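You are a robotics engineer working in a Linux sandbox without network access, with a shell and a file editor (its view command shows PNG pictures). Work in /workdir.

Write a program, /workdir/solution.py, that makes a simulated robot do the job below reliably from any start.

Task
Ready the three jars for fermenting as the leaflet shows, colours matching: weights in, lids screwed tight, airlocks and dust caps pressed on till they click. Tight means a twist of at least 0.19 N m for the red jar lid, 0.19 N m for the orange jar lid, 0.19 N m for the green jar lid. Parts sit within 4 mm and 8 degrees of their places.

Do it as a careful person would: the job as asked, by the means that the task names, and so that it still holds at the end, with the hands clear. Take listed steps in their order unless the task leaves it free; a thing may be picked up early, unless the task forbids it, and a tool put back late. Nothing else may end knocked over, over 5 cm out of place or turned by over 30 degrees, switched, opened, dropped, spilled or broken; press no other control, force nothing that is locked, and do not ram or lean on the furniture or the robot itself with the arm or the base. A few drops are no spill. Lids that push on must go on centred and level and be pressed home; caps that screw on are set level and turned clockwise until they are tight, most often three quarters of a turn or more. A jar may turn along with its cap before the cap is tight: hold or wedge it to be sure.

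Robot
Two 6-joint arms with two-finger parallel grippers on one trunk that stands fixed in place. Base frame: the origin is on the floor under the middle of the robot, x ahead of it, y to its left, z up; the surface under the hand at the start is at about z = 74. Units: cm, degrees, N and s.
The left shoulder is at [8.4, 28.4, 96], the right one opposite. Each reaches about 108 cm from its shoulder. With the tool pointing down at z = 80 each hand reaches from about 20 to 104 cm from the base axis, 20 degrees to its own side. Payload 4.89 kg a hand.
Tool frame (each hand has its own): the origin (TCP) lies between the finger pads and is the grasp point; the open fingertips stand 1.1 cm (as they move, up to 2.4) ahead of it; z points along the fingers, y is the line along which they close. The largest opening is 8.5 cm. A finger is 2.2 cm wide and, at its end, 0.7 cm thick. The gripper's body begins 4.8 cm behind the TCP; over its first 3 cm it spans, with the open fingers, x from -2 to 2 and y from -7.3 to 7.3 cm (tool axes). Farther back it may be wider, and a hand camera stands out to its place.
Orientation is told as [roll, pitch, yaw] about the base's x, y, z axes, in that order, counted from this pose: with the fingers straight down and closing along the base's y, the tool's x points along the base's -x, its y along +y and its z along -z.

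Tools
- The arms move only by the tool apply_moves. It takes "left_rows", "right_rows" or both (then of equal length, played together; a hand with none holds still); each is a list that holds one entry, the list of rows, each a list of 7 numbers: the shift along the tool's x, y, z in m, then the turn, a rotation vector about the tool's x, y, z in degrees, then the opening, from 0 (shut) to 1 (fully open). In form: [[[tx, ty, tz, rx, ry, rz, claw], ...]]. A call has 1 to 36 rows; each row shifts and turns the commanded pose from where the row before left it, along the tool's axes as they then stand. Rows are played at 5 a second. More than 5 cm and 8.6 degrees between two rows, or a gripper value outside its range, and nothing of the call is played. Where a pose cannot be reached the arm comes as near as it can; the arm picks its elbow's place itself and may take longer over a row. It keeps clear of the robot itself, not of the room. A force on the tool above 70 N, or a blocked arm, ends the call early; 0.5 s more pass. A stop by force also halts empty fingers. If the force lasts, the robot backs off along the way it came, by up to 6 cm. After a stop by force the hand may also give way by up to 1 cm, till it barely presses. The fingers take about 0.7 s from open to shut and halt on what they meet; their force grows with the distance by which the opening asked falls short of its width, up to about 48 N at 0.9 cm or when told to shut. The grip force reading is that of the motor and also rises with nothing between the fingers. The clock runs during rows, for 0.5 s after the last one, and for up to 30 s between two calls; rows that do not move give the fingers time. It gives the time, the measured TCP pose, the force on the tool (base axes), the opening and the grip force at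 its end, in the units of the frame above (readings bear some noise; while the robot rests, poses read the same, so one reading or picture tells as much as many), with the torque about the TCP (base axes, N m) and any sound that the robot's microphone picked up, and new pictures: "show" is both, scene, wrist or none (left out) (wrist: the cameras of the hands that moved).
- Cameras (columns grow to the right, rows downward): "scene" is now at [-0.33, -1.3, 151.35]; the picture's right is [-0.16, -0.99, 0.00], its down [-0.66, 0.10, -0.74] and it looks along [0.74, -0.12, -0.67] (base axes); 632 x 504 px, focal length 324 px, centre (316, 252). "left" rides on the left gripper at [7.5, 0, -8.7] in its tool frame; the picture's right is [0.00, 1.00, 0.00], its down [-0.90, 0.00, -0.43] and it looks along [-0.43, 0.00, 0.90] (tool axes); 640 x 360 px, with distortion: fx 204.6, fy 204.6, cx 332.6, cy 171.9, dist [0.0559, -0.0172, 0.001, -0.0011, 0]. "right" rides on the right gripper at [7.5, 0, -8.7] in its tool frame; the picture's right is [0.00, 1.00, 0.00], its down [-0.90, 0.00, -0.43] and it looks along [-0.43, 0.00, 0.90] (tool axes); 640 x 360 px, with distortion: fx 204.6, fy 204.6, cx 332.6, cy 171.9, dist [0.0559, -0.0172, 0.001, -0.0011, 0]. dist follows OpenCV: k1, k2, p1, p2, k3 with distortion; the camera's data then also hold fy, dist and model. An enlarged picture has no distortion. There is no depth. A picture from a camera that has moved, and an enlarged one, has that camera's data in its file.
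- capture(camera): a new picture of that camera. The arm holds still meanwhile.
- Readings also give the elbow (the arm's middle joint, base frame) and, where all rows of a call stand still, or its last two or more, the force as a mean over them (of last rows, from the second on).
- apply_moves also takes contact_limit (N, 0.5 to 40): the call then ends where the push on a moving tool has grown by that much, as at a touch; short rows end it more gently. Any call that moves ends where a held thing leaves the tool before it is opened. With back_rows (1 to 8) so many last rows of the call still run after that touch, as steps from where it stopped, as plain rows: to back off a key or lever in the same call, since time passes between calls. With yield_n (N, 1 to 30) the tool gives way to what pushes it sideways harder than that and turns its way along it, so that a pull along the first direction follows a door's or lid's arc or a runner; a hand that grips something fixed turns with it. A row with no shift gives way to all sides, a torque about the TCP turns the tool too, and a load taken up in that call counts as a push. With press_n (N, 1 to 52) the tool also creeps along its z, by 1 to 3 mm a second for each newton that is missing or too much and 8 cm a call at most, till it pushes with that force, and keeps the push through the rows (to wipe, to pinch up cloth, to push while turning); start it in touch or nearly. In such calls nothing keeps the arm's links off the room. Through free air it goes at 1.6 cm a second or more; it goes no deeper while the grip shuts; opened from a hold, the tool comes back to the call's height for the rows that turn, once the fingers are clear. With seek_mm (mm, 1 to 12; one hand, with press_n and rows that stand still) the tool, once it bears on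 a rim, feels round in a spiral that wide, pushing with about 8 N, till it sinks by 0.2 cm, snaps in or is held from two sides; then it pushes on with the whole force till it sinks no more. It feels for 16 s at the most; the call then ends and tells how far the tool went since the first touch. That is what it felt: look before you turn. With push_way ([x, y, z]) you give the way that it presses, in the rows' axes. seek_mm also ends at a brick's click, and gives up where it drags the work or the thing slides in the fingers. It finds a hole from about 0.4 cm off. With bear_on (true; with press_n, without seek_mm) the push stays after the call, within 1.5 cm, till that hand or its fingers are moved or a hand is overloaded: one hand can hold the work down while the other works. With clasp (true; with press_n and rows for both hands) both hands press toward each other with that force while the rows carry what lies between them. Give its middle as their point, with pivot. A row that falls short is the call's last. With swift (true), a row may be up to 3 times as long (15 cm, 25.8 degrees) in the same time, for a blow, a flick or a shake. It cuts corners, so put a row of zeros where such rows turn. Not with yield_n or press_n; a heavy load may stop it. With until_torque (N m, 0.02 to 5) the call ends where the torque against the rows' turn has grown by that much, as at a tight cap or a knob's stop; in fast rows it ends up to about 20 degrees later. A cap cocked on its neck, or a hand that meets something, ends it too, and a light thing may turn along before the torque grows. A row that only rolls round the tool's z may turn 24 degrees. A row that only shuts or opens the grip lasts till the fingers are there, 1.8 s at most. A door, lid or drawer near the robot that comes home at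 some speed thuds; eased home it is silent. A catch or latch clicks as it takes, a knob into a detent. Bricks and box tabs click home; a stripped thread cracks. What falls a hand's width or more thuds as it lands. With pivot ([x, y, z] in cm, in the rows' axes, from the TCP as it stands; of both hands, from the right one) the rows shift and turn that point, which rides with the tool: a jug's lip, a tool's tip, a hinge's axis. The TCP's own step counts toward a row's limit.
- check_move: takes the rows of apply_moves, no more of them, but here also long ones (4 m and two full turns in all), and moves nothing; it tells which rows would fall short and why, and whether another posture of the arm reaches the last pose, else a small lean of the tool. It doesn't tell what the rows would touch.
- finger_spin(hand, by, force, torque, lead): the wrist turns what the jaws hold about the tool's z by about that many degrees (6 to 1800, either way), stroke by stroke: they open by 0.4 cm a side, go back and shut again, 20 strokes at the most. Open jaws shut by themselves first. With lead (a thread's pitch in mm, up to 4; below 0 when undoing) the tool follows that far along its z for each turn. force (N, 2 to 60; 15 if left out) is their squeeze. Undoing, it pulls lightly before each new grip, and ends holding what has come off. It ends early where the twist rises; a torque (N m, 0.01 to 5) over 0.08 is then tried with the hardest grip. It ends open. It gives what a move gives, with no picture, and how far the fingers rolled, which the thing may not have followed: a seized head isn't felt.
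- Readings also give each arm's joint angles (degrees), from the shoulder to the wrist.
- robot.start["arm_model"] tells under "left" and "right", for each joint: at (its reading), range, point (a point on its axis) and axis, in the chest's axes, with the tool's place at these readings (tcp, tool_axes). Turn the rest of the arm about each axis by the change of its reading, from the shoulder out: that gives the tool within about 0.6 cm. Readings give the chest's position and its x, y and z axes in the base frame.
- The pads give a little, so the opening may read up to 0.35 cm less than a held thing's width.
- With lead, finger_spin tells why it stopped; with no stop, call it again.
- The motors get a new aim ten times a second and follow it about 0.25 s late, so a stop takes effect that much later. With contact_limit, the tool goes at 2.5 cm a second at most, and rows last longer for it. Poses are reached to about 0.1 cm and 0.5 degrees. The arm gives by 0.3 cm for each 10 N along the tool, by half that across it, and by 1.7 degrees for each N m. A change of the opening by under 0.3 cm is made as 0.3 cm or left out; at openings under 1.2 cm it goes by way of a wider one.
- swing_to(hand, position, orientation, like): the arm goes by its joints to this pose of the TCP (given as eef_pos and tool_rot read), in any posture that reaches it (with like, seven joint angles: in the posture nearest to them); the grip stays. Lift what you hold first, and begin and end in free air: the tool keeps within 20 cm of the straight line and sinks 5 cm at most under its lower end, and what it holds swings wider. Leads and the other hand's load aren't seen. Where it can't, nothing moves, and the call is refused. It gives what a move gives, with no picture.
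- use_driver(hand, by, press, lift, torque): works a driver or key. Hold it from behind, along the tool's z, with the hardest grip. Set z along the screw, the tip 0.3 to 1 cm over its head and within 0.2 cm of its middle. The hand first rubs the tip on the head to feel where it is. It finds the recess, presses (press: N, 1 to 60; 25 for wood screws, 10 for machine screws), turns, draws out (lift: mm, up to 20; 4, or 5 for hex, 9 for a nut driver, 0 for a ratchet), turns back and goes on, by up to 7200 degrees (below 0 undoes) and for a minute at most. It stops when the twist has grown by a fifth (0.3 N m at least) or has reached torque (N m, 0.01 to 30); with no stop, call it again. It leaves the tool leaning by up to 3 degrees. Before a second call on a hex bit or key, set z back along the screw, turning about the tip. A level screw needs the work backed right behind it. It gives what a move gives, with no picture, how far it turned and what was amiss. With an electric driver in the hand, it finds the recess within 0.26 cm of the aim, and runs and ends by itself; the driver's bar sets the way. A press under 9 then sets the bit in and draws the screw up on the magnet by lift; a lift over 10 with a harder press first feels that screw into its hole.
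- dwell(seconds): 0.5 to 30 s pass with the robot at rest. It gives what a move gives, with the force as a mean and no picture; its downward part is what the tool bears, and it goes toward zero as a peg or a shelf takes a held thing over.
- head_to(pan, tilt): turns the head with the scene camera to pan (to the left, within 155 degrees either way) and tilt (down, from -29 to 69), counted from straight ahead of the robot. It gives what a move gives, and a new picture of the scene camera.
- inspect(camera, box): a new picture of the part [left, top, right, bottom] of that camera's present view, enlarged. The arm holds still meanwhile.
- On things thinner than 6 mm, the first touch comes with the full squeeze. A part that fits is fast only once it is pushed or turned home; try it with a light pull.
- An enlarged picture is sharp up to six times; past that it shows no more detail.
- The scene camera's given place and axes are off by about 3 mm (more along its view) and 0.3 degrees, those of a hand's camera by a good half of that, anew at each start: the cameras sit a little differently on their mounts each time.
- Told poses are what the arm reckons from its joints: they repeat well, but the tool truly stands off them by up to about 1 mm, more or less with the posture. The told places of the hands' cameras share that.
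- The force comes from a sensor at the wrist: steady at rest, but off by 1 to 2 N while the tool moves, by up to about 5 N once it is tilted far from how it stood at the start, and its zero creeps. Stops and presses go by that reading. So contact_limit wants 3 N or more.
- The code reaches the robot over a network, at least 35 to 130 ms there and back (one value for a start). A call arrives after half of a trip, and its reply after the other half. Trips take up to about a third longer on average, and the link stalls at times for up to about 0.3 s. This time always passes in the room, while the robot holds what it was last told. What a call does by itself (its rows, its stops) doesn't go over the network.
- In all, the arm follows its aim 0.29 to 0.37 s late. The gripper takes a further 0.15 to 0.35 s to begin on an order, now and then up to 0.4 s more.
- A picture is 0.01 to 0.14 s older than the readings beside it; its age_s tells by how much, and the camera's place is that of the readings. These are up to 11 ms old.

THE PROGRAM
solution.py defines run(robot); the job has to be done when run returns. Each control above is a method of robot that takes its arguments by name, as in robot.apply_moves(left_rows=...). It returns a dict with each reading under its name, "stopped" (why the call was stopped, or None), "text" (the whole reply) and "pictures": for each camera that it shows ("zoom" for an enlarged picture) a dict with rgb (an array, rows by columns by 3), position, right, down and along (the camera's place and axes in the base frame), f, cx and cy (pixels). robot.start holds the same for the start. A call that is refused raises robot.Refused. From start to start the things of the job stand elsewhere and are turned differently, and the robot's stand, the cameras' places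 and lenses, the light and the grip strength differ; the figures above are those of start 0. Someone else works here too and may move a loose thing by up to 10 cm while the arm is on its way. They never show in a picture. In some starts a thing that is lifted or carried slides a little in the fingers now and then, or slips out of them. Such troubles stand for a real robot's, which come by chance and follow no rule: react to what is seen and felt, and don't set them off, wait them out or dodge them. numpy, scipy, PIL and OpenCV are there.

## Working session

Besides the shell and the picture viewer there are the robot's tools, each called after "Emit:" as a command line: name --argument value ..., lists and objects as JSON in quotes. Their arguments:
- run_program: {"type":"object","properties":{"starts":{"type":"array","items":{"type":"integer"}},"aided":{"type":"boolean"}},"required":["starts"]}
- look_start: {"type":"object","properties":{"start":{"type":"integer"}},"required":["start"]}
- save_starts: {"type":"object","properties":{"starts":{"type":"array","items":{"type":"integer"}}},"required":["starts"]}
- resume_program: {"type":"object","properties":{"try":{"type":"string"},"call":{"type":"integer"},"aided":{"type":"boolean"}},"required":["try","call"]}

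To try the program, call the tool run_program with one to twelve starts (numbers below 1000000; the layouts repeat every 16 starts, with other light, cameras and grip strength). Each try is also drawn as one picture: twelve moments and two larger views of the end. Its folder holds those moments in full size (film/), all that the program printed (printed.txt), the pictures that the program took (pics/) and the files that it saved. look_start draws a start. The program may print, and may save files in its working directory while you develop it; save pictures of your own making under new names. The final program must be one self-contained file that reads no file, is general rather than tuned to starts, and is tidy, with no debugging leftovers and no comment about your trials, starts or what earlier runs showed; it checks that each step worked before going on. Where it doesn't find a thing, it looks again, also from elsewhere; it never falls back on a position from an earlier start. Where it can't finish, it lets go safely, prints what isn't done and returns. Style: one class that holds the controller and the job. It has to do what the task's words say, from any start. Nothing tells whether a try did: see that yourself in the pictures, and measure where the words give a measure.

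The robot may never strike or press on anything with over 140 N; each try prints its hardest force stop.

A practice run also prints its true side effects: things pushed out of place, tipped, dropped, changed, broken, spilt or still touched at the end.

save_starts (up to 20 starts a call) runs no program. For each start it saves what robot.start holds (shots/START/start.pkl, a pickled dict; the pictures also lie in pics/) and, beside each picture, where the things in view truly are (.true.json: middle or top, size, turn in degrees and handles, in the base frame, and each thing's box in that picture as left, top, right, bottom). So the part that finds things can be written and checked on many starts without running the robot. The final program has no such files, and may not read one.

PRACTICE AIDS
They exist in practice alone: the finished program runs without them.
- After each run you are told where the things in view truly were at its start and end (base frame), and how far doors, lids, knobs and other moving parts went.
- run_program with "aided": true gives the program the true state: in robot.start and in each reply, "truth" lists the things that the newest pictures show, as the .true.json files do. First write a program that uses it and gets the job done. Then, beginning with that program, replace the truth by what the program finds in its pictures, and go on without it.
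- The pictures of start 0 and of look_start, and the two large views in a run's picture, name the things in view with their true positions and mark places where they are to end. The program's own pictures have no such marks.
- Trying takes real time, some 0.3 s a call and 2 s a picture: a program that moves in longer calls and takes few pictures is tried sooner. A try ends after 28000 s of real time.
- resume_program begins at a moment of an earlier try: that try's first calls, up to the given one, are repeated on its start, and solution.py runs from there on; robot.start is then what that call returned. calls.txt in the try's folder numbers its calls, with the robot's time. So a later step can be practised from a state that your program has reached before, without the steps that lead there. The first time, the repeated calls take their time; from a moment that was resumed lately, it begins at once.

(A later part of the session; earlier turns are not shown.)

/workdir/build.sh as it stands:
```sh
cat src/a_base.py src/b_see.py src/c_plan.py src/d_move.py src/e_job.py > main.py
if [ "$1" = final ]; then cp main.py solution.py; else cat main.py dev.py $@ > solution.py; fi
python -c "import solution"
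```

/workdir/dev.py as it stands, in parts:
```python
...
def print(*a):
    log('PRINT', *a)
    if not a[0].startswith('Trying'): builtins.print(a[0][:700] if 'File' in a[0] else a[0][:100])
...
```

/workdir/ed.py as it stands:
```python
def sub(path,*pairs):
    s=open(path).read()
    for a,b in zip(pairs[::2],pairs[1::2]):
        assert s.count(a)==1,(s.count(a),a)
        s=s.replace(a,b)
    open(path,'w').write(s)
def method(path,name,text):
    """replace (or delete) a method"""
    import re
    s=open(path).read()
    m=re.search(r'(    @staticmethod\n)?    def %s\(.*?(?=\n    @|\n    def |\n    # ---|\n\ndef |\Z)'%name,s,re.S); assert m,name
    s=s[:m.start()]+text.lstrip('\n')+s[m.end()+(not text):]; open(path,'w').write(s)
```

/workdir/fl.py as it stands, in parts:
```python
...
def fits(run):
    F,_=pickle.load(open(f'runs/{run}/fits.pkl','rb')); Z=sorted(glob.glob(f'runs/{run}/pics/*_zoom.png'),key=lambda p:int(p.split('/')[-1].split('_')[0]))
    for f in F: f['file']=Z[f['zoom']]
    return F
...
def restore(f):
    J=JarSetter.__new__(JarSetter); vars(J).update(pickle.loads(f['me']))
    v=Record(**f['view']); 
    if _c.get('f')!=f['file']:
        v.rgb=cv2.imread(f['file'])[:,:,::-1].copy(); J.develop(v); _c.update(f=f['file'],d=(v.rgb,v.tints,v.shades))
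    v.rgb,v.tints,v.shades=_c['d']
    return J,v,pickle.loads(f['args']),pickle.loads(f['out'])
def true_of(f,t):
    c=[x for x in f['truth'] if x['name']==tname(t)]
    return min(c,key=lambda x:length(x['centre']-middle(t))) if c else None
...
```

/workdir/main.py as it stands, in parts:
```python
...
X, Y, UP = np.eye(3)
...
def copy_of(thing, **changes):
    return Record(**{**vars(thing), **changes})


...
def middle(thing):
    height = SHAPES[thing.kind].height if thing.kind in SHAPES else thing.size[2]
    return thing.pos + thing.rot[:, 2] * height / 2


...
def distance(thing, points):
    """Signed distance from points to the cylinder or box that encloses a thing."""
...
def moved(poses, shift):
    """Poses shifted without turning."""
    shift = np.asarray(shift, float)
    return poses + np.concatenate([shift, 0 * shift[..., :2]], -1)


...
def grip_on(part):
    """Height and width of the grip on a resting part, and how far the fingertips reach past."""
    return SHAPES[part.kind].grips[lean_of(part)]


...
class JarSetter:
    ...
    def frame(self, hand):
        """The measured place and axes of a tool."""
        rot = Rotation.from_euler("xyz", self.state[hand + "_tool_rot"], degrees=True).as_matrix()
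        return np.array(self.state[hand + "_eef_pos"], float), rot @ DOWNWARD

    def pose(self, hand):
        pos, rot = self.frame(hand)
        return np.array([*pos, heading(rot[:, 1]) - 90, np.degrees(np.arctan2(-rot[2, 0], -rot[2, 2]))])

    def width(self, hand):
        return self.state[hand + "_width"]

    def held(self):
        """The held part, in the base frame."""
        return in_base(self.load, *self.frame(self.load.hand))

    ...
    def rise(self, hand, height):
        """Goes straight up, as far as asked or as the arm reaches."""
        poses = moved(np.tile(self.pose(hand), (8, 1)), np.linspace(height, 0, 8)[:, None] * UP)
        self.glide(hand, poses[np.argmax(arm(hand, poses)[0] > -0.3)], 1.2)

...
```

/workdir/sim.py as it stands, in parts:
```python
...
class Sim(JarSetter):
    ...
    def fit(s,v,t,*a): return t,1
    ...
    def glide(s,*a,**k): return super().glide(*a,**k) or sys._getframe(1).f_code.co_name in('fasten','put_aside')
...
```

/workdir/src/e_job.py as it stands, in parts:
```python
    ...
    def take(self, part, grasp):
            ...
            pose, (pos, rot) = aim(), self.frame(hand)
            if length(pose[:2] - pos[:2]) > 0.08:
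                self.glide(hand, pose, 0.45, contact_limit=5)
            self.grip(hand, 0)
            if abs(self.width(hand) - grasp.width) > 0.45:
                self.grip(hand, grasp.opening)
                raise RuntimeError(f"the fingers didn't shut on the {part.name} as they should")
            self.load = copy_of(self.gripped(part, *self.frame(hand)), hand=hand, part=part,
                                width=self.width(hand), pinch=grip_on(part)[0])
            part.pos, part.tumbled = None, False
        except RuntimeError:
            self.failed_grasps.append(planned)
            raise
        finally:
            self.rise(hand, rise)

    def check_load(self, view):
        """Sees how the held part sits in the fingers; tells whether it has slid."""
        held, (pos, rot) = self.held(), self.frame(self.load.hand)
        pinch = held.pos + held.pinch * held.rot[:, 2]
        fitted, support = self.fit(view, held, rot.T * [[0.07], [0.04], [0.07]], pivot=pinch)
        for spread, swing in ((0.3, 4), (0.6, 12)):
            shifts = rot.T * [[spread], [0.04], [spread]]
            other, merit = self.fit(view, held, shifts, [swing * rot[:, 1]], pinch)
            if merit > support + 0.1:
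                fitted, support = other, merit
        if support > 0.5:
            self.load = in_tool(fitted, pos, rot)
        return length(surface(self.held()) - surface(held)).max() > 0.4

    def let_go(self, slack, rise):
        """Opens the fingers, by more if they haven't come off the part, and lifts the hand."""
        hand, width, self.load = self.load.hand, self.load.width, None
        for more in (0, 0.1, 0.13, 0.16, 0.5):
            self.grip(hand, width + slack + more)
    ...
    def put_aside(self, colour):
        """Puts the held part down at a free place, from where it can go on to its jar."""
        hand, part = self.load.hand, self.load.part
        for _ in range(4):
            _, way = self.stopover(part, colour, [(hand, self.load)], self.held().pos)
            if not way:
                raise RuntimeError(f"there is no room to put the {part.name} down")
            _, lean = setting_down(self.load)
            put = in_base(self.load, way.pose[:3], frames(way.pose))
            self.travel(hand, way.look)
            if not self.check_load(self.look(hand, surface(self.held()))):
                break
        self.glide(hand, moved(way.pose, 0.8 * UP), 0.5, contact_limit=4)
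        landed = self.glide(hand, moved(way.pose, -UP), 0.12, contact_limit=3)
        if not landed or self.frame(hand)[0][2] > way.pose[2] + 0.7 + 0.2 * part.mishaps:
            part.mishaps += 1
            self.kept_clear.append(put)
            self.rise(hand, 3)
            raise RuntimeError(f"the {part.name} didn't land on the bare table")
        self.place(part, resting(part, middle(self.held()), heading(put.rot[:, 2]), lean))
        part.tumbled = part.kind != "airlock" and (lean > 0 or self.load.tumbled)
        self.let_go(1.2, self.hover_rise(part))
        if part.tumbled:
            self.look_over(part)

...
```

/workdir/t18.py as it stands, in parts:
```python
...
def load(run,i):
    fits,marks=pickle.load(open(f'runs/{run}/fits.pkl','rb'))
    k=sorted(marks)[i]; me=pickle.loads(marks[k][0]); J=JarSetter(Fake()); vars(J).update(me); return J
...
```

```bash
cd /workdir && PYTHONPATH=. python - <<'E'
from ed import *
sub('src/e_job.py','''                fitted, support = other, merit
        if support > 0.5:
''','''                fitted, support = other, merit
        for slide in (-1.2, 1.2, -2.2, -3.2) if support < 0.65 else ():
            guess = copy_of(held, pos=held.pos + slide * held.rot[:, 2])
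            if distance(guess, pinch) < 0.5:
                other, merit = self.fit(view, guess, rot.T * [[0.4], [0.04], [0.4]], [6 * rot[:, 1]], pinch)
                if merit > max(support + 0.1, 0.7):
                    fitted, support = other, merit
        if support > 0.5:
''','''        landed = self.glide(hand, moved(way.pose, -UP), 0.12, contact_limit=3)
        if not landed or self.frame(hand)[0][2] > way.pose[2] + 0.7 + 0.2 * part.mishaps:
            part.mishaps += 1
''','''        landed = self.glide(hand, moved(way.pose, -1.8 * UP), 0.12, contact_limit=3)
        early = self.frame(hand)[0][2] - way.pose[2]
        if not landed or early > 0.8 and abs(early - self.load.early) > 0.3:
            self.load.early = early  # landing as early elsewhere means that it hangs lower in the fingers
''','''                                width=self.width(hand), pinch=grip_on(part)[0])
''','''                                width=self.width(hand), pinch=grip_on(part)[0], early=0)
''')
E
./build.sh
cat > t24.py <<'E'
from fl import *
import sys
# replay check_load wherever the logged support was low
for d in sorted(sum((glob.glob(f'runs/{r}_*') for r in sys.argv[1:]),[])):
    try: F=fits(d[5:])
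    except Exception as e: continue
    G={}
    for f in F:
        if f['by']=='check_load': G.setdefault(f['zoom'],[]).append(f)
    for z,g in G.items():
        if max(f['q'] for f in g)<0.68:
            J,v,args,out=restore(g[0]); t=true_of(g[0],out); J.check_load(v)
            if t: print(d[5:],out.name,[round(float(f['q']),2) for f in g],'prior',middle(args[0])-t['centre'],'now',middle(J.held())-t['centre'])
E
python t24.py 020 021 022 024 028; python sim.py -b 0 3 8
```

```text
020_start54 green airlock [0.26, 0.61, 0.6] prior [ 0.01 -0.06 -0.49] now [ 0.12 -0.04 -0.08]
020_start54 green airlock [0.55, 0.57, 0.57] prior [ 0.13 -0.05 -0.06] now [ 0.17 -0.05 -0.06]
024_start81 red cap [0.67, 0.67, 0.68] prior [-0.03 -0.02  0.03] now [-0.05 -0.02  0.05]
028_start100 green airlock [0.63, 0.64, 0.57] prior [-0.02 -0.01  0.32] now [0.09 0.03 0.04]
0 OK cpu8 sim496 ops17 
3 OK cpu8 sim400 ops15 
8 OK cpu15 sim575 ops20 
```

```bash
cd /workdir && cat > e17.py <<'E'

class Exp(Dev):
    todo = True; blind = False
    def grip(s, hand, o):
        if getattr(s, 'arm_', False) and o == 0: s.arm_ = False; s.rise(hand, 2.6); super().grip(hand, 0); s.state[hand + '_width'] = 5.48; return
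        super().grip(hand, o)
    def take(s, p, g):
        if p.kind == 'jar' and s.todo and g.pose[4] == 0:
            s.todo = False; s.arm_ = True; super().take(p, g); s.load.pos = s.load.pos + 2.6 * s.load.rot[:, 2]
            s.blind = int(s.holder.pos[1] * 100) % 2 == 0; builtins.print('forced slide, blind', s.blind)
        else: s.blind = False; super().take(p, g)
    def check_load(s, v): return False if s.blind else super().check_load(v)
Dev = Exp
E
./build.sh e17.py
```

```text
(no output)
```

Emit:
run_program --starts '[124,125,126,127,128,129,130,131,132,133,134,135]' --aided true

```text
start 124: the program ran to its end; ended at 797 s after 390 calls; force stops 0; side effects: none; picture: runs/032_start124/film.png
truly, at the start (base frame, cm): jar holder middle [87.0, -15.0, 75.4], turned -90.0 degrees; radish jar middle [74.1, 3.4, 79.2], turned 61.0 degrees; pickling weight middle [66.9, -5.3, 75.1], turned 100.0 degrees; carrot jar middle [85.3, 3.0, 79.2], turned 104.0 degrees; bean jar middle [74.8, 13.1, 79.2], turned 149.0 degrees; pickling weight middle [84.1, 21.6, 75.1], turned 96.0 degrees; red jar lid middle [79.2, -44.2, 74.9], turned -110.0 degrees; red airlock middle [72.4, -32.9, 75.6], turned 178.0 degrees; red dust cap middle [98.7, -10.8, 74.7], turned -12.0 degrees; orange jar lid middle [74.7, -19.9, 74.9], turned 164.0 degrees; orange airlock middle [97.8, -46.9, 75.6], turned -155.0 degrees; orange dust cap middle [96.6, -22.5, 74.7], turned -65.0 degrees; green jar lid middle [66.3, -23.3, 74.9], turned -172.0 degrees; green airlock middle [69.3, -43.3, 75.6], turned -16.0 degrees; green dust cap middle [73.9, -8.1, 74.7], turned 104.0 degrees
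truly, at the end (base frame, cm): jar holder middle [87.2, -15.1, 75.4], turned -90.0 degrees; radish jar middle [87.5, -6.4, 80.0], turned -81.0 degrees; pickling weight middle [87.3, -23.4, 83.5], turned 86.0 degrees; carrot jar middle [87.4, -14.9, 80.0], turned -159.0 degrees; pickling weight middle [87.5, -6.4, 83.5], turned -162.0 degrees; bean jar middle [87.3, -23.4, 80.0], turned 90.0 degrees; pickling weight middle [87.4, -14.9, 83.5], turned 90.0 degrees; red jar lid middle [87.5, -6.4, 85.0], turned -137.0 degrees; red airlock middle [87.5, -6.4, 88.5], turned -179.0 degrees; red dust cap middle [87.5, -6.4, 91.7], turned -13.0 degrees; orange jar lid middle [87.4, -14.9, 85.0], turned 112.0 degrees; orange airlock middle [87.4, -14.9, 88.5], turned -179.0 degrees; orange dust cap middle [87.4, -14.9, 91.7], turned -125.0 degrees; green jar lid middle [87.3, -23.4, 85.0], turned 43.0 degrees; green airlock middle [87.3, -23.4, 88.5], turned 179.0 degrees; green dust cap middle [87.3, -23.4, 91.7], turned 104.0 degrees
forced slide, blind False
real 995s cpu 24s mishaps 0 slips 0 {'red': 'jwlac', 'orange': 'jwlac', 'green': 'jwlac'}

start 125: the program ran to its end; ended at 683 s after 346 calls; force stops 0; side effects: none; picture: runs/032_start125/film.png
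truly, at the start (base frame, cm): jar holder middle [87.0, -15.0, 75.4], turned -90.0 degrees; radish jar middle [94.8, 16.1, 79.2], turned 21.0 degrees; pickling weight middle [71.7, -2.9, 75.1], turned -136.0 degrees; carrot jar middle [72.3, 20.4, 79.2], turned -8.0 degrees; pickling weight middle [82.3, 5.8, 75.1], turned -87.0 degrees; bean jar middle [85.9, 14.6, 79.2], turned -124.0 degrees; pickling weight middle [74.0, 32.2, 75.1], turned 16.0 degrees; red jar lid middle [90.3, -57.1, 74.9], turned -5.0 degrees; red airlock middle [105.8, -53.9, 75.6], turned 169.0 degrees; red dust cap middle [67.7, -32.2, 74.7], turned 180.0 degrees; orange jar lid middle [75.7, -30.6, 74.9], turned 119.0 degrees; orange airlock middle [70.3, -41.0, 75.6], turned 84.0 degrees; orange dust cap middle [77.1, -16.3, 74.7], turned 75.0 degrees; green jar lid middle [82.3, -45.3, 74.9], turned -27.0 degrees; green airlock middle [96.4, -18.1, 75.6], turned -44.0 degrees; green dust cap middle [68.7, -10.9, 74.7], turned 159.0 degrees
truly, at the end (base frame, cm): jar holder middle [87.2, -15.0, 75.4], turned -90.0 degrees; radish jar middle [87.4, -6.3, 80.0], turned -101.0 degrees; pickling weight middle [87.3, -23.3, 83.5], turned -167.0 degrees; carrot jar middle [87.4, -14.8, 80.0], turned -27.0 degrees; pickling weight middle [87.4, -14.9, 83.5], turned -106.0 degrees; bean jar middle [87.3, -23.3, 80.0], turned -126.0 degrees; pickling weight middle [87.4, -6.3, 83.5], turned -136.0 degrees; red jar lid middle [87.4, -6.3, 85.0], turned 10.0 degrees; red airlock middle [87.4, -6.3, 88.5], turned -179.0 degrees; red dust cap middle [87.4, -6.3, 91.7], turned 180.0 degrees; orange jar lid middle [87.4, -14.8, 85.0], turned 56.0 degrees; orange airlock middle [87.4, -14.8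, 88.5], turned 179.0 degrees; orange dust cap middle [87.4, -14.8, 91.7], turned 45.0 degrees; green jar lid middle [87.3, -23.3, 85.0], turned 168.0 degrees; green airlock middle [87.3, -23.3, 88.5], turned -152.0 degrees; green dust cap middle [87.3, -23.3, 91.7], turned 158.0 degrees
real 857s cpu 27s mishaps 2 slips 0 {'red': 'jwlac', 'orange': 'jwlac', 'green': 'jwlac'}

start 126: the program ran to its end; ended at 655 s after 352 calls; force stops 0; side effects: none; picture: runs/032_start126/film.png
truly, at the start (base frame, cm): jar holder middle [88.6, -24.0, 75.4], turned -89.0 degrees; radish jar middle [73.6, 10.5, 79.2], turned 37.0 degrees; pickling weight middle [97.8, -35.4, 75.1], turned -64.0 degrees; carrot jar middle [84.3, 2.6, 79.2], turned -136.0 degrees; pickling weight middle [66.9, -9.6, 75.1], turned -75.0 degrees; bean jar middle [76.7, -14.9, 79.2], turned -19.0 degrees; pickling weight middle [93.5, -2.2, 75.1], turned -93.0 degrees; red jar lid middle [67.1, -73.7, 74.9], turned 93.0 degrees; red airlock middle [82.1, -61.3, 75.6], turned -175.0 degrees; red dust cap middle [98.9, -12.0, 74.7], turned 82.0 degrees; orange jar lid middle [82.0, -52.4, 74.9], turned 109.0 degrees; orange airlock middle [67.7, -50.9, 75.6], turned 134.0 degrees; orange dust cap middle [69.4, -38.0, 74.7], turned 127.0 degrees; green jar lid middle [72.1, -63.6, 74.9], turned 1.0 degrees; green airlock middle [68.2, -23.7, 75.6], turned 170.0 degrees; green dust cap middle [68.1, -30.2, 74.7], turned 60.0 degrees
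truly, at the end (base frame, cm): jar holder middle [88.8, -24.0, 75.4], turned -90.0 degrees; radish jar middle [88.9, -15.4, 80.0], turned -39.0 degrees; carrot jar middle [88.9, -23.9, 80.0], turned 143.0 degrees; pickling weight middle [89.0, -32.5, 83.5], turned -86.0 degrees; bean jar middle [89.0, -32.5, 80.0], turned -89.0 degrees; pickling weight middle [89.0, -23.8, 83.5], turned -115.0 degrees; red jar lid middle [88.9, -15.4, 85.0], turned 47.0 degrees; red airlock middle [88.9, -15.4, 88.5], turned -179.0 degrees; red dust cap middle [88.9, -15.4, 91.7], turned -84.0 degrees; orange jar lid middle [88.9, -23.9, 85.0], turned 3.0 degrees; orange airlock middle [88.9, -23.9, 88.5], turned 180.0 degrees; orange dust cap middle [88.9, -23.9, 91.7], turned 82.0 degrees; green jar lid middle [89.0, -32.5, 85.0], turned -140.0 degrees; green airlock middle [89.0, -32.5, 88.5], turned 180.0 degrees; green dust cap middle [89.0, -32.5, 91.7], turned 104.0 degrees
real 828s cpu 22s mishaps 1 slips 0 {'red': 'jwlac', 'orange': 'jwlac', 'green': 'jwlac'}

start 127: the program ran to its end; ended at 750 s after 397 calls; force stops 0; side effects: none; picture: runs/032_start127/film.png
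truly, at the start (base frame, cm): jar holder middle [87.0, 5.0, 75.4], turned -90.0 degrees; radish jar middle [82.5, 24.4, 79.2], turned 129.0 degrees; pickling weight middle [68.2, 33.2, 75.1], turned 17.0 degrees; carrot jar middle [92.7, 33.8, 79.2], turned -39.0 degrees; pickling weight middle [71.8, 13.1, 75.1], turned -44.0 degrees; bean jar middle [96.3, 17.6, 79.2], turned -180.0 degrees; pickling weight middle [75.4, 34.1, 75.1], turned 146.0 degrees; red jar lid middle [78.0, -27.9, 74.9], turned -27.0 degrees; red airlock middle [72.7, -15.2, 75.6], turned -124.0 degrees; red dust cap middle [71.2, 21.3, 74.7], turned 2.0 degrees; orange jar lid middle [78.0, -0.4, 74.9], turned -174.0 degrees; orange airlock middle [95.5, -5.9, 75.6], turned -57.0 degrees; orange dust cap middle [72.0, -36.2, 74.7], turned -141.0 degrees; green jar lid middle [68.0, -24.3, 74.9], turned 14.0 degrees; green airlock middle [79.0, -40.1, 75.6], turned -87.0 degrees; green dust cap middle [69.1, 0.7, 74.7], turned -3.0 degrees
truly, at the end (base frame, cm): jar holder middle [86.6, 4.9, 75.4], turned -96.0 degrees; radish jar middle [87.7, 13.5, 80.0], turned 93.0 degrees; pickling weight middle [87.7, 13.5, 83.5], turned 48.0 degrees; carrot jar middle [86.7, 5.0, 80.0], turned -166.0 degrees; pickling weight middle [85.8, -3.4, 83.5], turned -164.0 degrees; bean jar middle [85.8, -3.4, 80.0], turned 104.0 degrees; pickling weight middle [86.8, 4.9, 83.5], turned -85.0 degrees; red jar lid middle [87.7, 13.5, 85.0], turned -66.0 degrees; red airlock middle [87.7, 13.5, 88.5], turned 180.0 degrees; red dust cap middle [87.7, 13.5, 91.7], turned 75.0 degrees; orange jar lid middle [86.7, 5.0, 85.0], turned 111.0 degrees; orange airlock middle [86.7, 5.0, 88.5], turned 153.0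 degrees; orange dust cap middle [86.7, 5.0, 91.7], turned 83.0 degrees; green jar lid middle [85.8, -3.4, 85.0], turned 167.0 degrees; green airlock middle [85.8, -3.4, 88.5], turned -174.0 degrees; green dust cap middle [85.8, -3.4, 91.7], turned -107.0 degrees
forced slide, blind True
real 943s cpu 34s mishaps 3 slips 0 {'red': 'jwlac', 'orange': 'jwlac', 'green': 'jwlac'}

start 128: the program ran to its end; ended at 314 s after 184 calls; force stops 0; side effects: none; picture: runs/032_start128/film.png
truly, at the start (base frame, cm): jar holder middle [80.0, -9.7, 75.4], turned 6.0 degrees; radish jar middle [105.0, 14.6, 79.2], turned -58.0 degrees; pickling weight middle [70.2, 7.5, 75.1], turned -159.0 degrees; carrot jar middle [83.2, 24.8, 79.2], turned -118.0 degrees; pickling weight middle [91.8, 12.2, 75.1], turned -121.0 degrees; bean jar middle [68.3, 18.0, 79.2], turned 80.0 degrees; pickling weight middle [69.8, 31.4, 75.1], turned -76.0 degrees; red jar lid middle [71.0, -54.6, 74.9], turned 180.0 degrees; red airlock middle [74.7, -23.5, 75.6], turned 126.0 degrees; red dust cap middle [101.2, 6.1, 74.7], turned -79.0 degrees; orange jar lid middle [74.5, -42.5, 74.9], turned -17.0 degrees; orange airlock middle [89.3, -59.1, 75.6], turned -64.0 degrees; orange dust cap middle [86.6, 1.4, 74.7], turned 50.0 degrees; green jar lid middle [67.6, -33.1, 74.9], turned 126.0 degrees; green airlock middle [93.0, -22.0, 75.6], turned -109.0 degrees; green dust cap middle [76.9, -31.8, 74.7], turned -9.0 degrees
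truly, at the end (base frame, cm): jar holder middle [80.1, -11.5, 75.4], turned 5.0 degrees; radish jar middle [109.7, 9.1, 79.2], turned -55.0 degrees; pickling weight middle [70.2, 7.5, 75.1], turned -159.0 degrees; carrot jar middle [80.2, -11.6, 80.0], turned 29.0 degrees; pickling weight middle [91.8, 12.2, 75.1], turned -121.0 degrees; bean jar middle [88.7, -10.7, 80.0], turned 19.0 degrees; pickling weight middle [69.8, 31.4, 75.1], turned -76.0 degrees; red jar lid middle [71.0, -54.6, 74.9], turned 180.0 degrees; red airlock middle [74.7, -23.5, 75.6], turned 126.0 degrees; red dust cap middle [101.2, 6.1, 74.7], turned -79.0 degrees; orange jar lid middle [74.5, -42.5, 74.9], turned -17.0 degrees; orange airlock middle [89.3, -59.1, 75.6], turned -64.0 degrees; orange dust cap middle [86.6, 1.4, 74.7], turned 50.0 degrees; green jar lid middle [67.6, -33.1, 74.9], turned 126.0 degrees; green airlock middle [93.0, -22.0, 75.6], turned -109.0 degrees; green dust cap middle [76.9, -31.8, 74.7], turned -9.0 degrees
forced slide, blind True
Giving up: no hand can get at the red jar. Not done: red jar, red lid, orange lid, green lid, red ca
real 383s cpu 14s mishaps 13 slips 0 {'red': '', 'orange': 'j', 'green': 'j'}

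start 129: the program ran to its end; ended at 820 s after 450 calls; force stops 0; side effects: none; picture: runs/032_start129/film.png
truly, at the start (base frame, cm): jar holder middle [86.8, -10.7, 75.4], turned -92.0 degrees; radish jar middle [74.9, 28.3, 79.2], turned -21.0 degrees; pickling weight middle [80.8, 11.6, 75.1], turned 167.0 degrees; carrot jar middle [84.2, 41.2, 79.2], turned 0.0 degrees; pickling weight middle [98.1, -1.8, 75.1], turned 79.0 degrees; bean jar middle [75.5, -9.7, 79.2], turned -163.0 degrees; pickling weight middle [98.2, 6.0, 75.1], turned -2.0 degrees; red jar lid middle [98.5, -39.7, 74.9], turned -157.0 degrees; red airlock middle [73.8, -33.0, 75.6], turned -70.0 degrees; red dust cap middle [71.6, -1.2, 74.7], turned -143.0 degrees; orange jar lid middle [99.2, -11.6, 74.9], turned -67.0 degrees; orange airlock middle [82.3, -54.2, 75.6], turned -179.0 degrees; orange dust cap middle [82.8, -37.1, 74.7], turned 63.0 degrees; green jar lid middle [68.2, -21.5, 74.9], turned -41.0 degrees; green airlock middle [75.5, -56.8, 75.6], turned -73.0 degrees; green dust cap middle [78.4, 1.4, 74.7], turned -169.0 degrees
truly, at the end (base frame, cm): jar holder middle [85.6, -12.2, 75.4], turned -92.0 degrees; radish jar middle [86.0, -3.6, 80.0], turned -31.0 degrees; pickling weight middle [85.3, -20.8, 83.5], turned 140.0 degrees; carrot jar middle [85.7, -12.1, 80.0], turned -106.0 degrees; pickling weight middle [86.0, -3.6, 83.5], turned 68.0 degrees; bean jar middle [85.2, -20.9, 80.0], turned 170.0 degrees; pickling weight middle [85.7, -12.0, 83.5], turned 0.0 degrees; red jar lid middle [86.0, -3.6, 85.0], turned 147.0 degrees; red airlock middle [86.0, -3.6, 88.5], turned 180.0 degrees; red dust cap middle [86.0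, -3.6, 91.7], turned -146.0 degrees; orange jar lid middle [85.7, -12.1, 85.0], turned -172.0 degrees; orange airlock middle [85.7, -12.1, 88.5], turned -180.0 degrees; orange dust cap middle [85.7, -12.1, 91.7], turned 18.0 degrees; green jar lid middle [85.2, -20.9, 85.0], turned 161.0 degrees; green airlock middle [85.2, -20.9, 88.5], turned -180.0 degrees; green dust cap middle [85.2, -20.9, 91.7], turned 177.0 degrees
forced slide, blind True
real 1055s cpu 28s mishaps 2 slips 0 {'red': 'jwlac', 'orange': 'jwlac', 'green': 'jwlac'}

start 130: the program ran to its end; ended at 785 s after 369 calls; force stops 0; side effects: none; picture: runs/032_start130/film.png
truly, at the start (base frame, cm): jar holder middle [86.0, -11.0, 75.4], turned -88.0 degrees; radish jar middle [90.5, 37.1, 79.2], turned -107.0 degrees; pickling weight middle [95.7, 9.6, 75.1], turned 44.0 degrees; carrot jar middle [93.0, 20.3, 79.2], turned -133.0 degrees; pickling weight middle [69.1, 13.1, 75.1], turned -27.0 degrees; bean jar middle [83.6, 21.4, 79.2], turned 116.0 degrees; pickling weight middle [71.3, 24.0, 75.1], turned 47.0 degrees; red jar lid middle [67.5, -45.0, 74.9], turned 40.0 degrees; red airlock middle [95.4, -7.1, 75.6], turned -121.0 degrees; red dust cap middle [65.6, -14.2, 74.7], turned 175.0 degrees; orange jar lid middle [80.8, -32.0, 74.9], turned -115.0 degrees; orange airlock middle [71.8, -36.0, 75.6], turned -179.0 degrees; orange dust cap middle [73.2, -11.3, 74.7], turned -173.0 degrees; green jar lid middle [86.4, -54.8, 74.9], turned -68.0 degrees; green airlock middle [99.9, -45.3, 75.6], turned 156.0 degrees; green dust cap middle [76.2, 4.0, 74.7], turned 131.0 degrees
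truly, at the end (base frame, cm): jar holder middle [86.2, -10.9, 75.4], turned -88.0 degrees; radish jar middle [86.1, -2.3, 80.0], turned -121.0 degrees; pickling weight middle [86.1, -2.3, 83.5], turned -6.0 degrees; carrot jar middle [86.4, -10.8, 80.0], turned 131.0 degrees; pickling weight middle [86.6, -19.3, 83.5], turned -39.0 degrees; bean jar middle [86.6, -19.3, 80.0], turned 74.0 degrees; pickling weight middle [86.4, -10.7, 83.5], turned 26.0 degrees; red jar lid middle [86.1, -2.3, 85.0], turned 27.0 degrees; red airlock middle [86.1, -2.3, 88.5], turned -170.0 degrees; red dust cap middle [86.1, -2.3, 91.7], turned 176.0 degrees; orange jar lid middle [86.4, -10.8, 85.0], turned 166.0 degrees; orange airlock middle [86.4, -10.8, 88.5], turned -180.0 degrees; orange dust cap middle [86.4, -10.8, 91.7], turned 126.0 degrees; green jar lid middle [86.6, -19.3, 85.0], turned 117.0 degrees; green airlock middle [86.6, -19.3, 88.5], turned 180.0 degrees; green dust cap middle [86.6, -19.3, 91.7], turned 130.0 degrees
real 927s cpu 23s mishaps 1 slips 1 {'red': 'jwlac', 'orange': 'jwlac', 'green': 'jwlac'}

start 131: the program ran to its end; ended at 623 s after 332 calls; force stops 0; side effects: none; picture: runs/032_start131/film.png
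truly, at the start (base frame, cm): jar holder middle [86.7, -19.6, 75.4], turned -85.0 degrees; radish jar middle [105.6, 12.5, 79.2], turned 159.0 degrees; pickling weight middle [65.1, -23.8, 75.1], turned 93.0 degrees; carrot jar middle [89.8, 22.4, 79.2], turned -71.0 degrees; pickling weight middle [63.8, -10.2, 75.1], turned -179.0 degrees; bean jar middle [74.2, -20.7, 79.2], turned -44.0 degrees; pickling weight middle [82.5, 7.7, 75.1], turned -165.0 degrees; red jar lid middle [82.0, -55.8, 74.9], turned -15.0 degrees; red airlock middle [73.2, -64.8, 75.6], turned -25.0 degrees; red dust cap middle [75.5, 11.4, 74.7], turned -94.0 degrees; orange jar lid middle [95.6, -68.3, 74.9], turned -22.0 degrees; orange airlock middle [80.6, -30.6, 75.6], turned -121.0 degrees; orange dust cap middle [78.1, -36.7, 74.7], turned -1.0 degrees; green jar lid middle [98.1, -40.4, 74.9], turned -171.0 degrees; green airlock middle [97.5, -27.8, 75.6], turned -78.0 degrees; green dust cap middle [65.8, -36.7, 74.7], turned 157.0 degrees
truly, at the end (base frame, cm): jar holder middle [86.9, -19.6, 75.4], turned -85.0 degrees; radish jar middle [86.3, -10.9, 80.0], turned 97.0 degrees; pickling weight middle [87.7, -27.9, 83.5], turned 74.0 degrees; carrot jar middle [87.0, -19.4, 80.0], turned -113.0 degrees; pickling weight middle [87.0, -19.3, 83.5], turned 169.0 degrees; bean jar middle [87.7, -27.9, 80.0], turned -62.0 degrees; pickling weight middle [86.4, -10.9, 83.5], turned 179.0 degrees; red jar lid middle [86.3, -10.9, 85.0], turned -57.0 degrees; red airlock middle [86.3, -10.9, 88.5], turned 179.0 degrees; red dust cap middle [86.3, -10.9, 91.7], turned -139.0 degrees; orange jar lid middle [87.0, -19.4, 85.0], turned -152.0 degrees; orange airlock middle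 [87.0, -19.4, 88.5], turned 177.0 degrees; orange dust cap middle [87.0, -19.4, 91.7], turned -1.0 degrees; green jar lid middle [87.7, -27.9, 85.0], turned 39.0 degrees; green airlock middle [87.7, -27.9, 88.5], turned -170.0 degrees; green dust cap middle [87.7, -27.9, 91.7], turned 156.0 degrees
forced slide, blind False
real 805s cpu 20s mishaps 0 slips 0 {'red': 'jwlac', 'orange': 'jwlac', 'green': 'jwlac'}

start 132: the program ran to its end; ended at 649 s after 330 calls; force stops 0; side effects: none; picture: runs/032_start132/film.png
truly, at the start (base frame, cm): jar holder middle [87.8, -12.9, 75.4], turned 102.0 degrees; radish jar middle [87.0, 10.5, 79.2], turned 140.0 degrees; pickling weight middle [70.2, -11.0, 75.1], turned -144.0 degrees; carrot jar middle [93.6, 33.5, 79.2], turned 8.0 degrees; pickling weight middle [68.1, 2.1, 75.1], turned 22.0 degrees; bean jar middle [77.8, 30.1, 79.2], turned 74.0 degrees; pickling weight middle [69.1, 20.9, 75.1], turned -96.0 degrees; red jar lid middle [71.4, -48.3, 74.9], turned 122.0 degrees; red airlock middle [99.3, -41.7, 75.6], turned -133.0 degrees; red dust cap middle [70.4, -17.9, 74.7], turned 167.0 degrees; orange jar lid middle [70.2, -35.2, 74.9], turned -35.0 degrees; orange airlock middle [91.9, -58.2, 75.6], turned 145.0 degrees; orange dust cap middle [66.9, -27.1, 74.7], turned -88.0 degrees; green jar lid middle [82.5, -54.1, 74.9], turned 102.0 degrees; green airlock middle [96.6, -49.6, 75.6], turned -14.0 degrees; green dust cap middle [81.3, -35.0, 74.7], turned 2.0 degrees
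truly, at the end (base frame, cm): jar holder middle [87.9, -12.9, 75.4], turned 101.0 degrees; radish jar middle [89.6, -21.0, 80.0], turned 92.0 degrees; pickling weight middle [86.4, -4.3, 83.5], turned 139.0 degrees; carrot jar middle [88.0, -12.7, 80.0], turned -173.0 degrees; pickling weight middle [89.6, -21.0, 83.5], turned -42.0 degrees; bean jar middle [86.4, -4.3, 80.0], turned 57.0 degrees; pickling weight middle [88.0, -12.7, 83.5], turned 98.0 degrees; red jar lid middle [89.6, -21.0, 85.0], turned -29.0 degrees; red airlock middle [89.6, -21.0, 88.5], turned -180.0 degrees; red dust cap middle [89.6, -21.0, 91.7], turned 76.0 degrees; orange jar lid middle [88.0, -12.7, 85.0], turned 103.0 degrees; orange airlock middle [88.0, -12.7, 88.5], turned 180.0 degrees; orange dust cap middle [88.0, -12.7, 91.7], turned 152.0 degrees; green jar lid middle [86.4, -4.3, 85.0], turned 118.0 degrees; green airlock middle [86.4, -4.3, 88.5], turned 171.0 degrees; green dust cap middle [86.4, -4.3, 91.7], turned -118.0 degrees
real 825s cpu 19s mishaps 0 slips 0 {'red': 'jwlac', 'orange': 'jwlac', 'green': 'jwlac'}

start 133: the program ran to its end; ended at 805 s after 404 calls; force stops 0; side effects: none; picture: runs/032_start133/film.png
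truly, at the start (base frame, cm): jar holder middle [86.3, -16.3, 75.4], turned -89.0 degrees; radish jar middle [70.2, -10.4, 79.2], turned -38.0 degrees; pickling weight middle [97.6, -2.9, 75.1], turned 13.0 degrees; carrot jar middle [69.2, 3.6, 79.2], turned -105.0 degrees; pickling weight middle [82.8, 11.2, 75.1], turned -138.0 degrees; bean jar middle [75.6, 23.7, 79.2], turned -176.0 degrees; pickling weight middle [91.6, 25.7, 75.1], turned 135.0 degrees; red jar lid middle [97.8, -39.9, 74.9], turned 64.0 degrees; red airlock middle [76.6, -52.8, 75.6], turned 147.0 degrees; red dust cap middle [73.7, -21.5, 74.7], turned 29.0 degrees; orange jar lid middle [68.0, -44.0, 74.9], turned -42.0 degrees; orange airlock middle [99.4, -49.8, 75.6], turned 115.0 degrees; orange dust cap middle [66.4, -21.1, 74.7], turned 39.0 degrees; green jar lid middle [82.0, -39.2, 74.9], turned -94.0 degrees; green airlock middle [71.9, -30.3, 75.6], turned -78.0 degrees; green dust cap middle [95.8, -27.6, 74.7], turned 158.0 degrees
truly, at the end (base frame, cm): jar holder middle [86.5, -16.3, 75.4], turned -89.0 degrees; radish jar middle [86.5, -7.6, 80.0], turned 22.0 degrees; pickling weight middle [86.5, -7.7, 83.5], turned -2.0 degrees; carrot jar middle [86.6, -16.1, 80.0], turned -121.0 degrees; pickling weight middle [86.8, -24.6, 83.5], turned 170.0 degrees; bean jar middle [86.8, -24.6, 80.0], turned 27.0 degrees; pickling weight middle [86.7, -16.1, 83.5], turned 119.0 degrees; red jar lid middle [86.5, -7.6, 85.0], turned 97.0 degrees; red airlock middle [86.5, -7.6, 88.5], turned 180.0 degrees; red dust cap middle [86.5, -7.6, 91.7], turned -91.0 degrees; orange jar lid middle [86.6, -16.1, 85.0], turned -97.0 degrees; orange airlock middle [86.6, -16.1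, 88.5], turned 180.0 degrees; orange dust cap middle [86.6, -16.1, 91.7], turned 8.0 degrees; green jar lid middle [86.8, -24.6, 85.0], turned 84.0 degrees; green airlock middle [86.8, -24.6, 88.5], turned 180.0 degrees; green dust cap middle [86.8, -24.6, 91.7], turned 128.0 degrees
forced slide, blind False
real 997s cpu 25s mishaps 1 slips 0 {'red': 'jwlac', 'orange': 'jwlac', 'green': 'jwlac'}

start 134: the program ran to its end; ended at 764 s after 387 calls; force stops 0; side effects: none; picture: runs/032_start134/film.png
truly, at the start (base frame, cm): jar holder middle [91.6, -5.1, 75.4], turned -92.0 degrees; radish jar middle [94.7, 28.4, 79.2], turned -12.0 degrees; pickling weight middle [81.4, 20.3, 75.1], turned -7.0 degrees; carrot jar middle [94.0, 18.5, 79.2], turned -9.0 degrees; pickling weight middle [67.7, 38.0, 75.1], turned -167.0 degrees; bean jar middle [76.6, 12.7, 79.2], turned 144.0 degrees; pickling weight middle [73.0, 27.5, 75.1], turned 41.0 degrees; red jar lid middle [77.6, -10.7, 74.9], turned 152.0 degrees; red airlock middle [82.3, -35.5, 75.6], turned 95.0 degrees; red dust cap middle [86.3, 13.5, 74.7], turned 138.0 degrees; orange jar lid middle [74.2, -39.0, 74.9], turned -105.0 degrees; orange airlock middle [74.3, -50.9, 75.6], turned 156.0 degrees; orange dust cap middle [70.1, -1.5, 74.7], turned 96.0 degrees; green jar lid middle [83.5, -51.1, 74.9], turned 95.0 degrees; green airlock middle [96.9, -37.8, 75.6], turned 73.0 degrees; green dust cap middle [82.6, -1.5, 74.7], turned -90.0 degrees
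truly, at the end (base frame, cm): jar holder middle [86.8, -5.1, 75.4], turned -86.0 degrees; radish jar middle [86.4, 3.5, 80.0], turned 8.0 degrees; pickling weight middle [87.6, -13.5, 83.5], turned -48.0 degrees; carrot jar middle [87.0, -5.0, 80.0], turned -167.0 degrees; pickling weight middle [87.1, -5.0, 83.5], turned -38.0 degrees; bean jar middle [87.6, -13.4, 80.0], turned 135.0 degrees; pickling weight middle [86.4, 3.5, 83.5], turned 122.0 degrees; red jar lid middle [86.4, 3.5, 85.0], turned 134.0 degrees; red airlock middle [86.4, 3.5, 88.5], turned -179.0 degrees; red dust cap middle [86.4, 3.5, 91.7], turned -161.0 degrees; orange jar lid middle [87.0, -5.0, 85.0], turned -156.0 degrees; orange airlock middle [87.0, -5.0, 88.5], turned -170.0 degrees; orange dust cap middle [87.0, -5.0, 91.7], turned 96.0 degrees; green jar lid middle [87.6, -13.4, 85.0], turned -42.0 degrees; green airlock middle [87.6, -13.4, 88.5], turned -166.0 degrees; green dust cap middle [87.6, -13.4, 91.7], turned -165.0 degrees
forced slide, blind False
real 934s cpu 29s mishaps 1 slips 0 {'red': 'jwlac', 'orange': 'jwlac', 'green': 'jwlac'}

start 135: the program ran to its end; ended at 860 s after 461 calls; force stops 0; side effects: none; picture: runs/032_start135/film.png
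truly, at the start (base frame, cm): jar holder middle [90.2, -7.0, 75.4], turned 89.0 degrees; radish jar middle [87.1, 44.3, 79.2], turned 86.0 degrees; pickling weight middle [79.4, -8.9, 75.1], turned -88.0 degrees; carrot jar middle [76.7, 22.7, 79.2], turned 179.0 degrees; pickling weight middle [77.3, -1.5, 75.1], turned 7.0 degrees; bean jar middle [73.5, 13.7, 79.2], turned -136.0 degrees; pickling weight middle [77.3, 4.8, 75.1], turned 6.0 degrees; red jar lid middle [70.3, -47.4, 74.9], turned 32.0 degrees; red airlock middle [96.0, -27.0, 75.6], turned 79.0 degrees; red dust cap middle [69.2, -26.3, 74.7], turned -29.0 degrees; orange jar lid middle [78.3, -25.5, 74.9], turned 143.0 degrees; orange airlock middle [82.9, -48.9, 75.6], turned 93.0 degrees; orange dust cap middle [69.5, -8.8, 74.7], turned -145.0 degrees; green jar lid middle [101.4, -42.7, 74.9], turned 82.0 degrees; green airlock middle [69.2, -34.4, 75.6], turned -172.0 degrees; green dust cap middle [86.4, 17.6, 74.7], turned -121.0 degrees
truly, at the end (base frame, cm): jar holder middle [87.1, -4.9, 75.4], turned 94.0 degrees; radish jar middle [87.9, -13.2, 80.0], turned 17.0 degrees; pickling weight middle [87.3, -4.8, 83.5], turned 156.0 degrees; carrot jar middle [87.3, -4.8, 80.0], turned 105.0 degrees; pickling weight middle [86.7, 3.7, 83.5], turned 75.0 degrees; bean jar middle [86.7, 3.6, 80.0], turned -113.0 degrees; pickling weight middle [87.9, -13.3, 83.5], turned -4.0 degrees; red jar lid middle [87.9, -13.2, 85.0], turned -111.0 degrees; red airlock middle [87.9, -13.2, 88.5], turned 171.0 degrees; red dust cap middle [87.9, -13.2, 91.7], turned -118.0 degrees; orange jar lid middle [87.3, -4.8, 85.0], turned 179.0 degrees; orange airlock middle [87.3, -4.8, 88.5], turned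 -165.0 degrees; orange dust cap middle [87.3, -4.8, 91.7], turned -145.0 degrees; green jar lid middle [86.7, 3.6, 85.0], turned 37.0 degrees; green airlock middle [86.7, 3.6, 88.5], turned -179.0 degrees; green dust cap middle [86.7, 3.6, 91.7], turned -120.0 degrees
forced slide, blind True
real 1079s cpu 24s mishaps 3 slips 0 {'red': 'jwlac', 'orange': 'jwlac', 'green': 'jwlac'}
```

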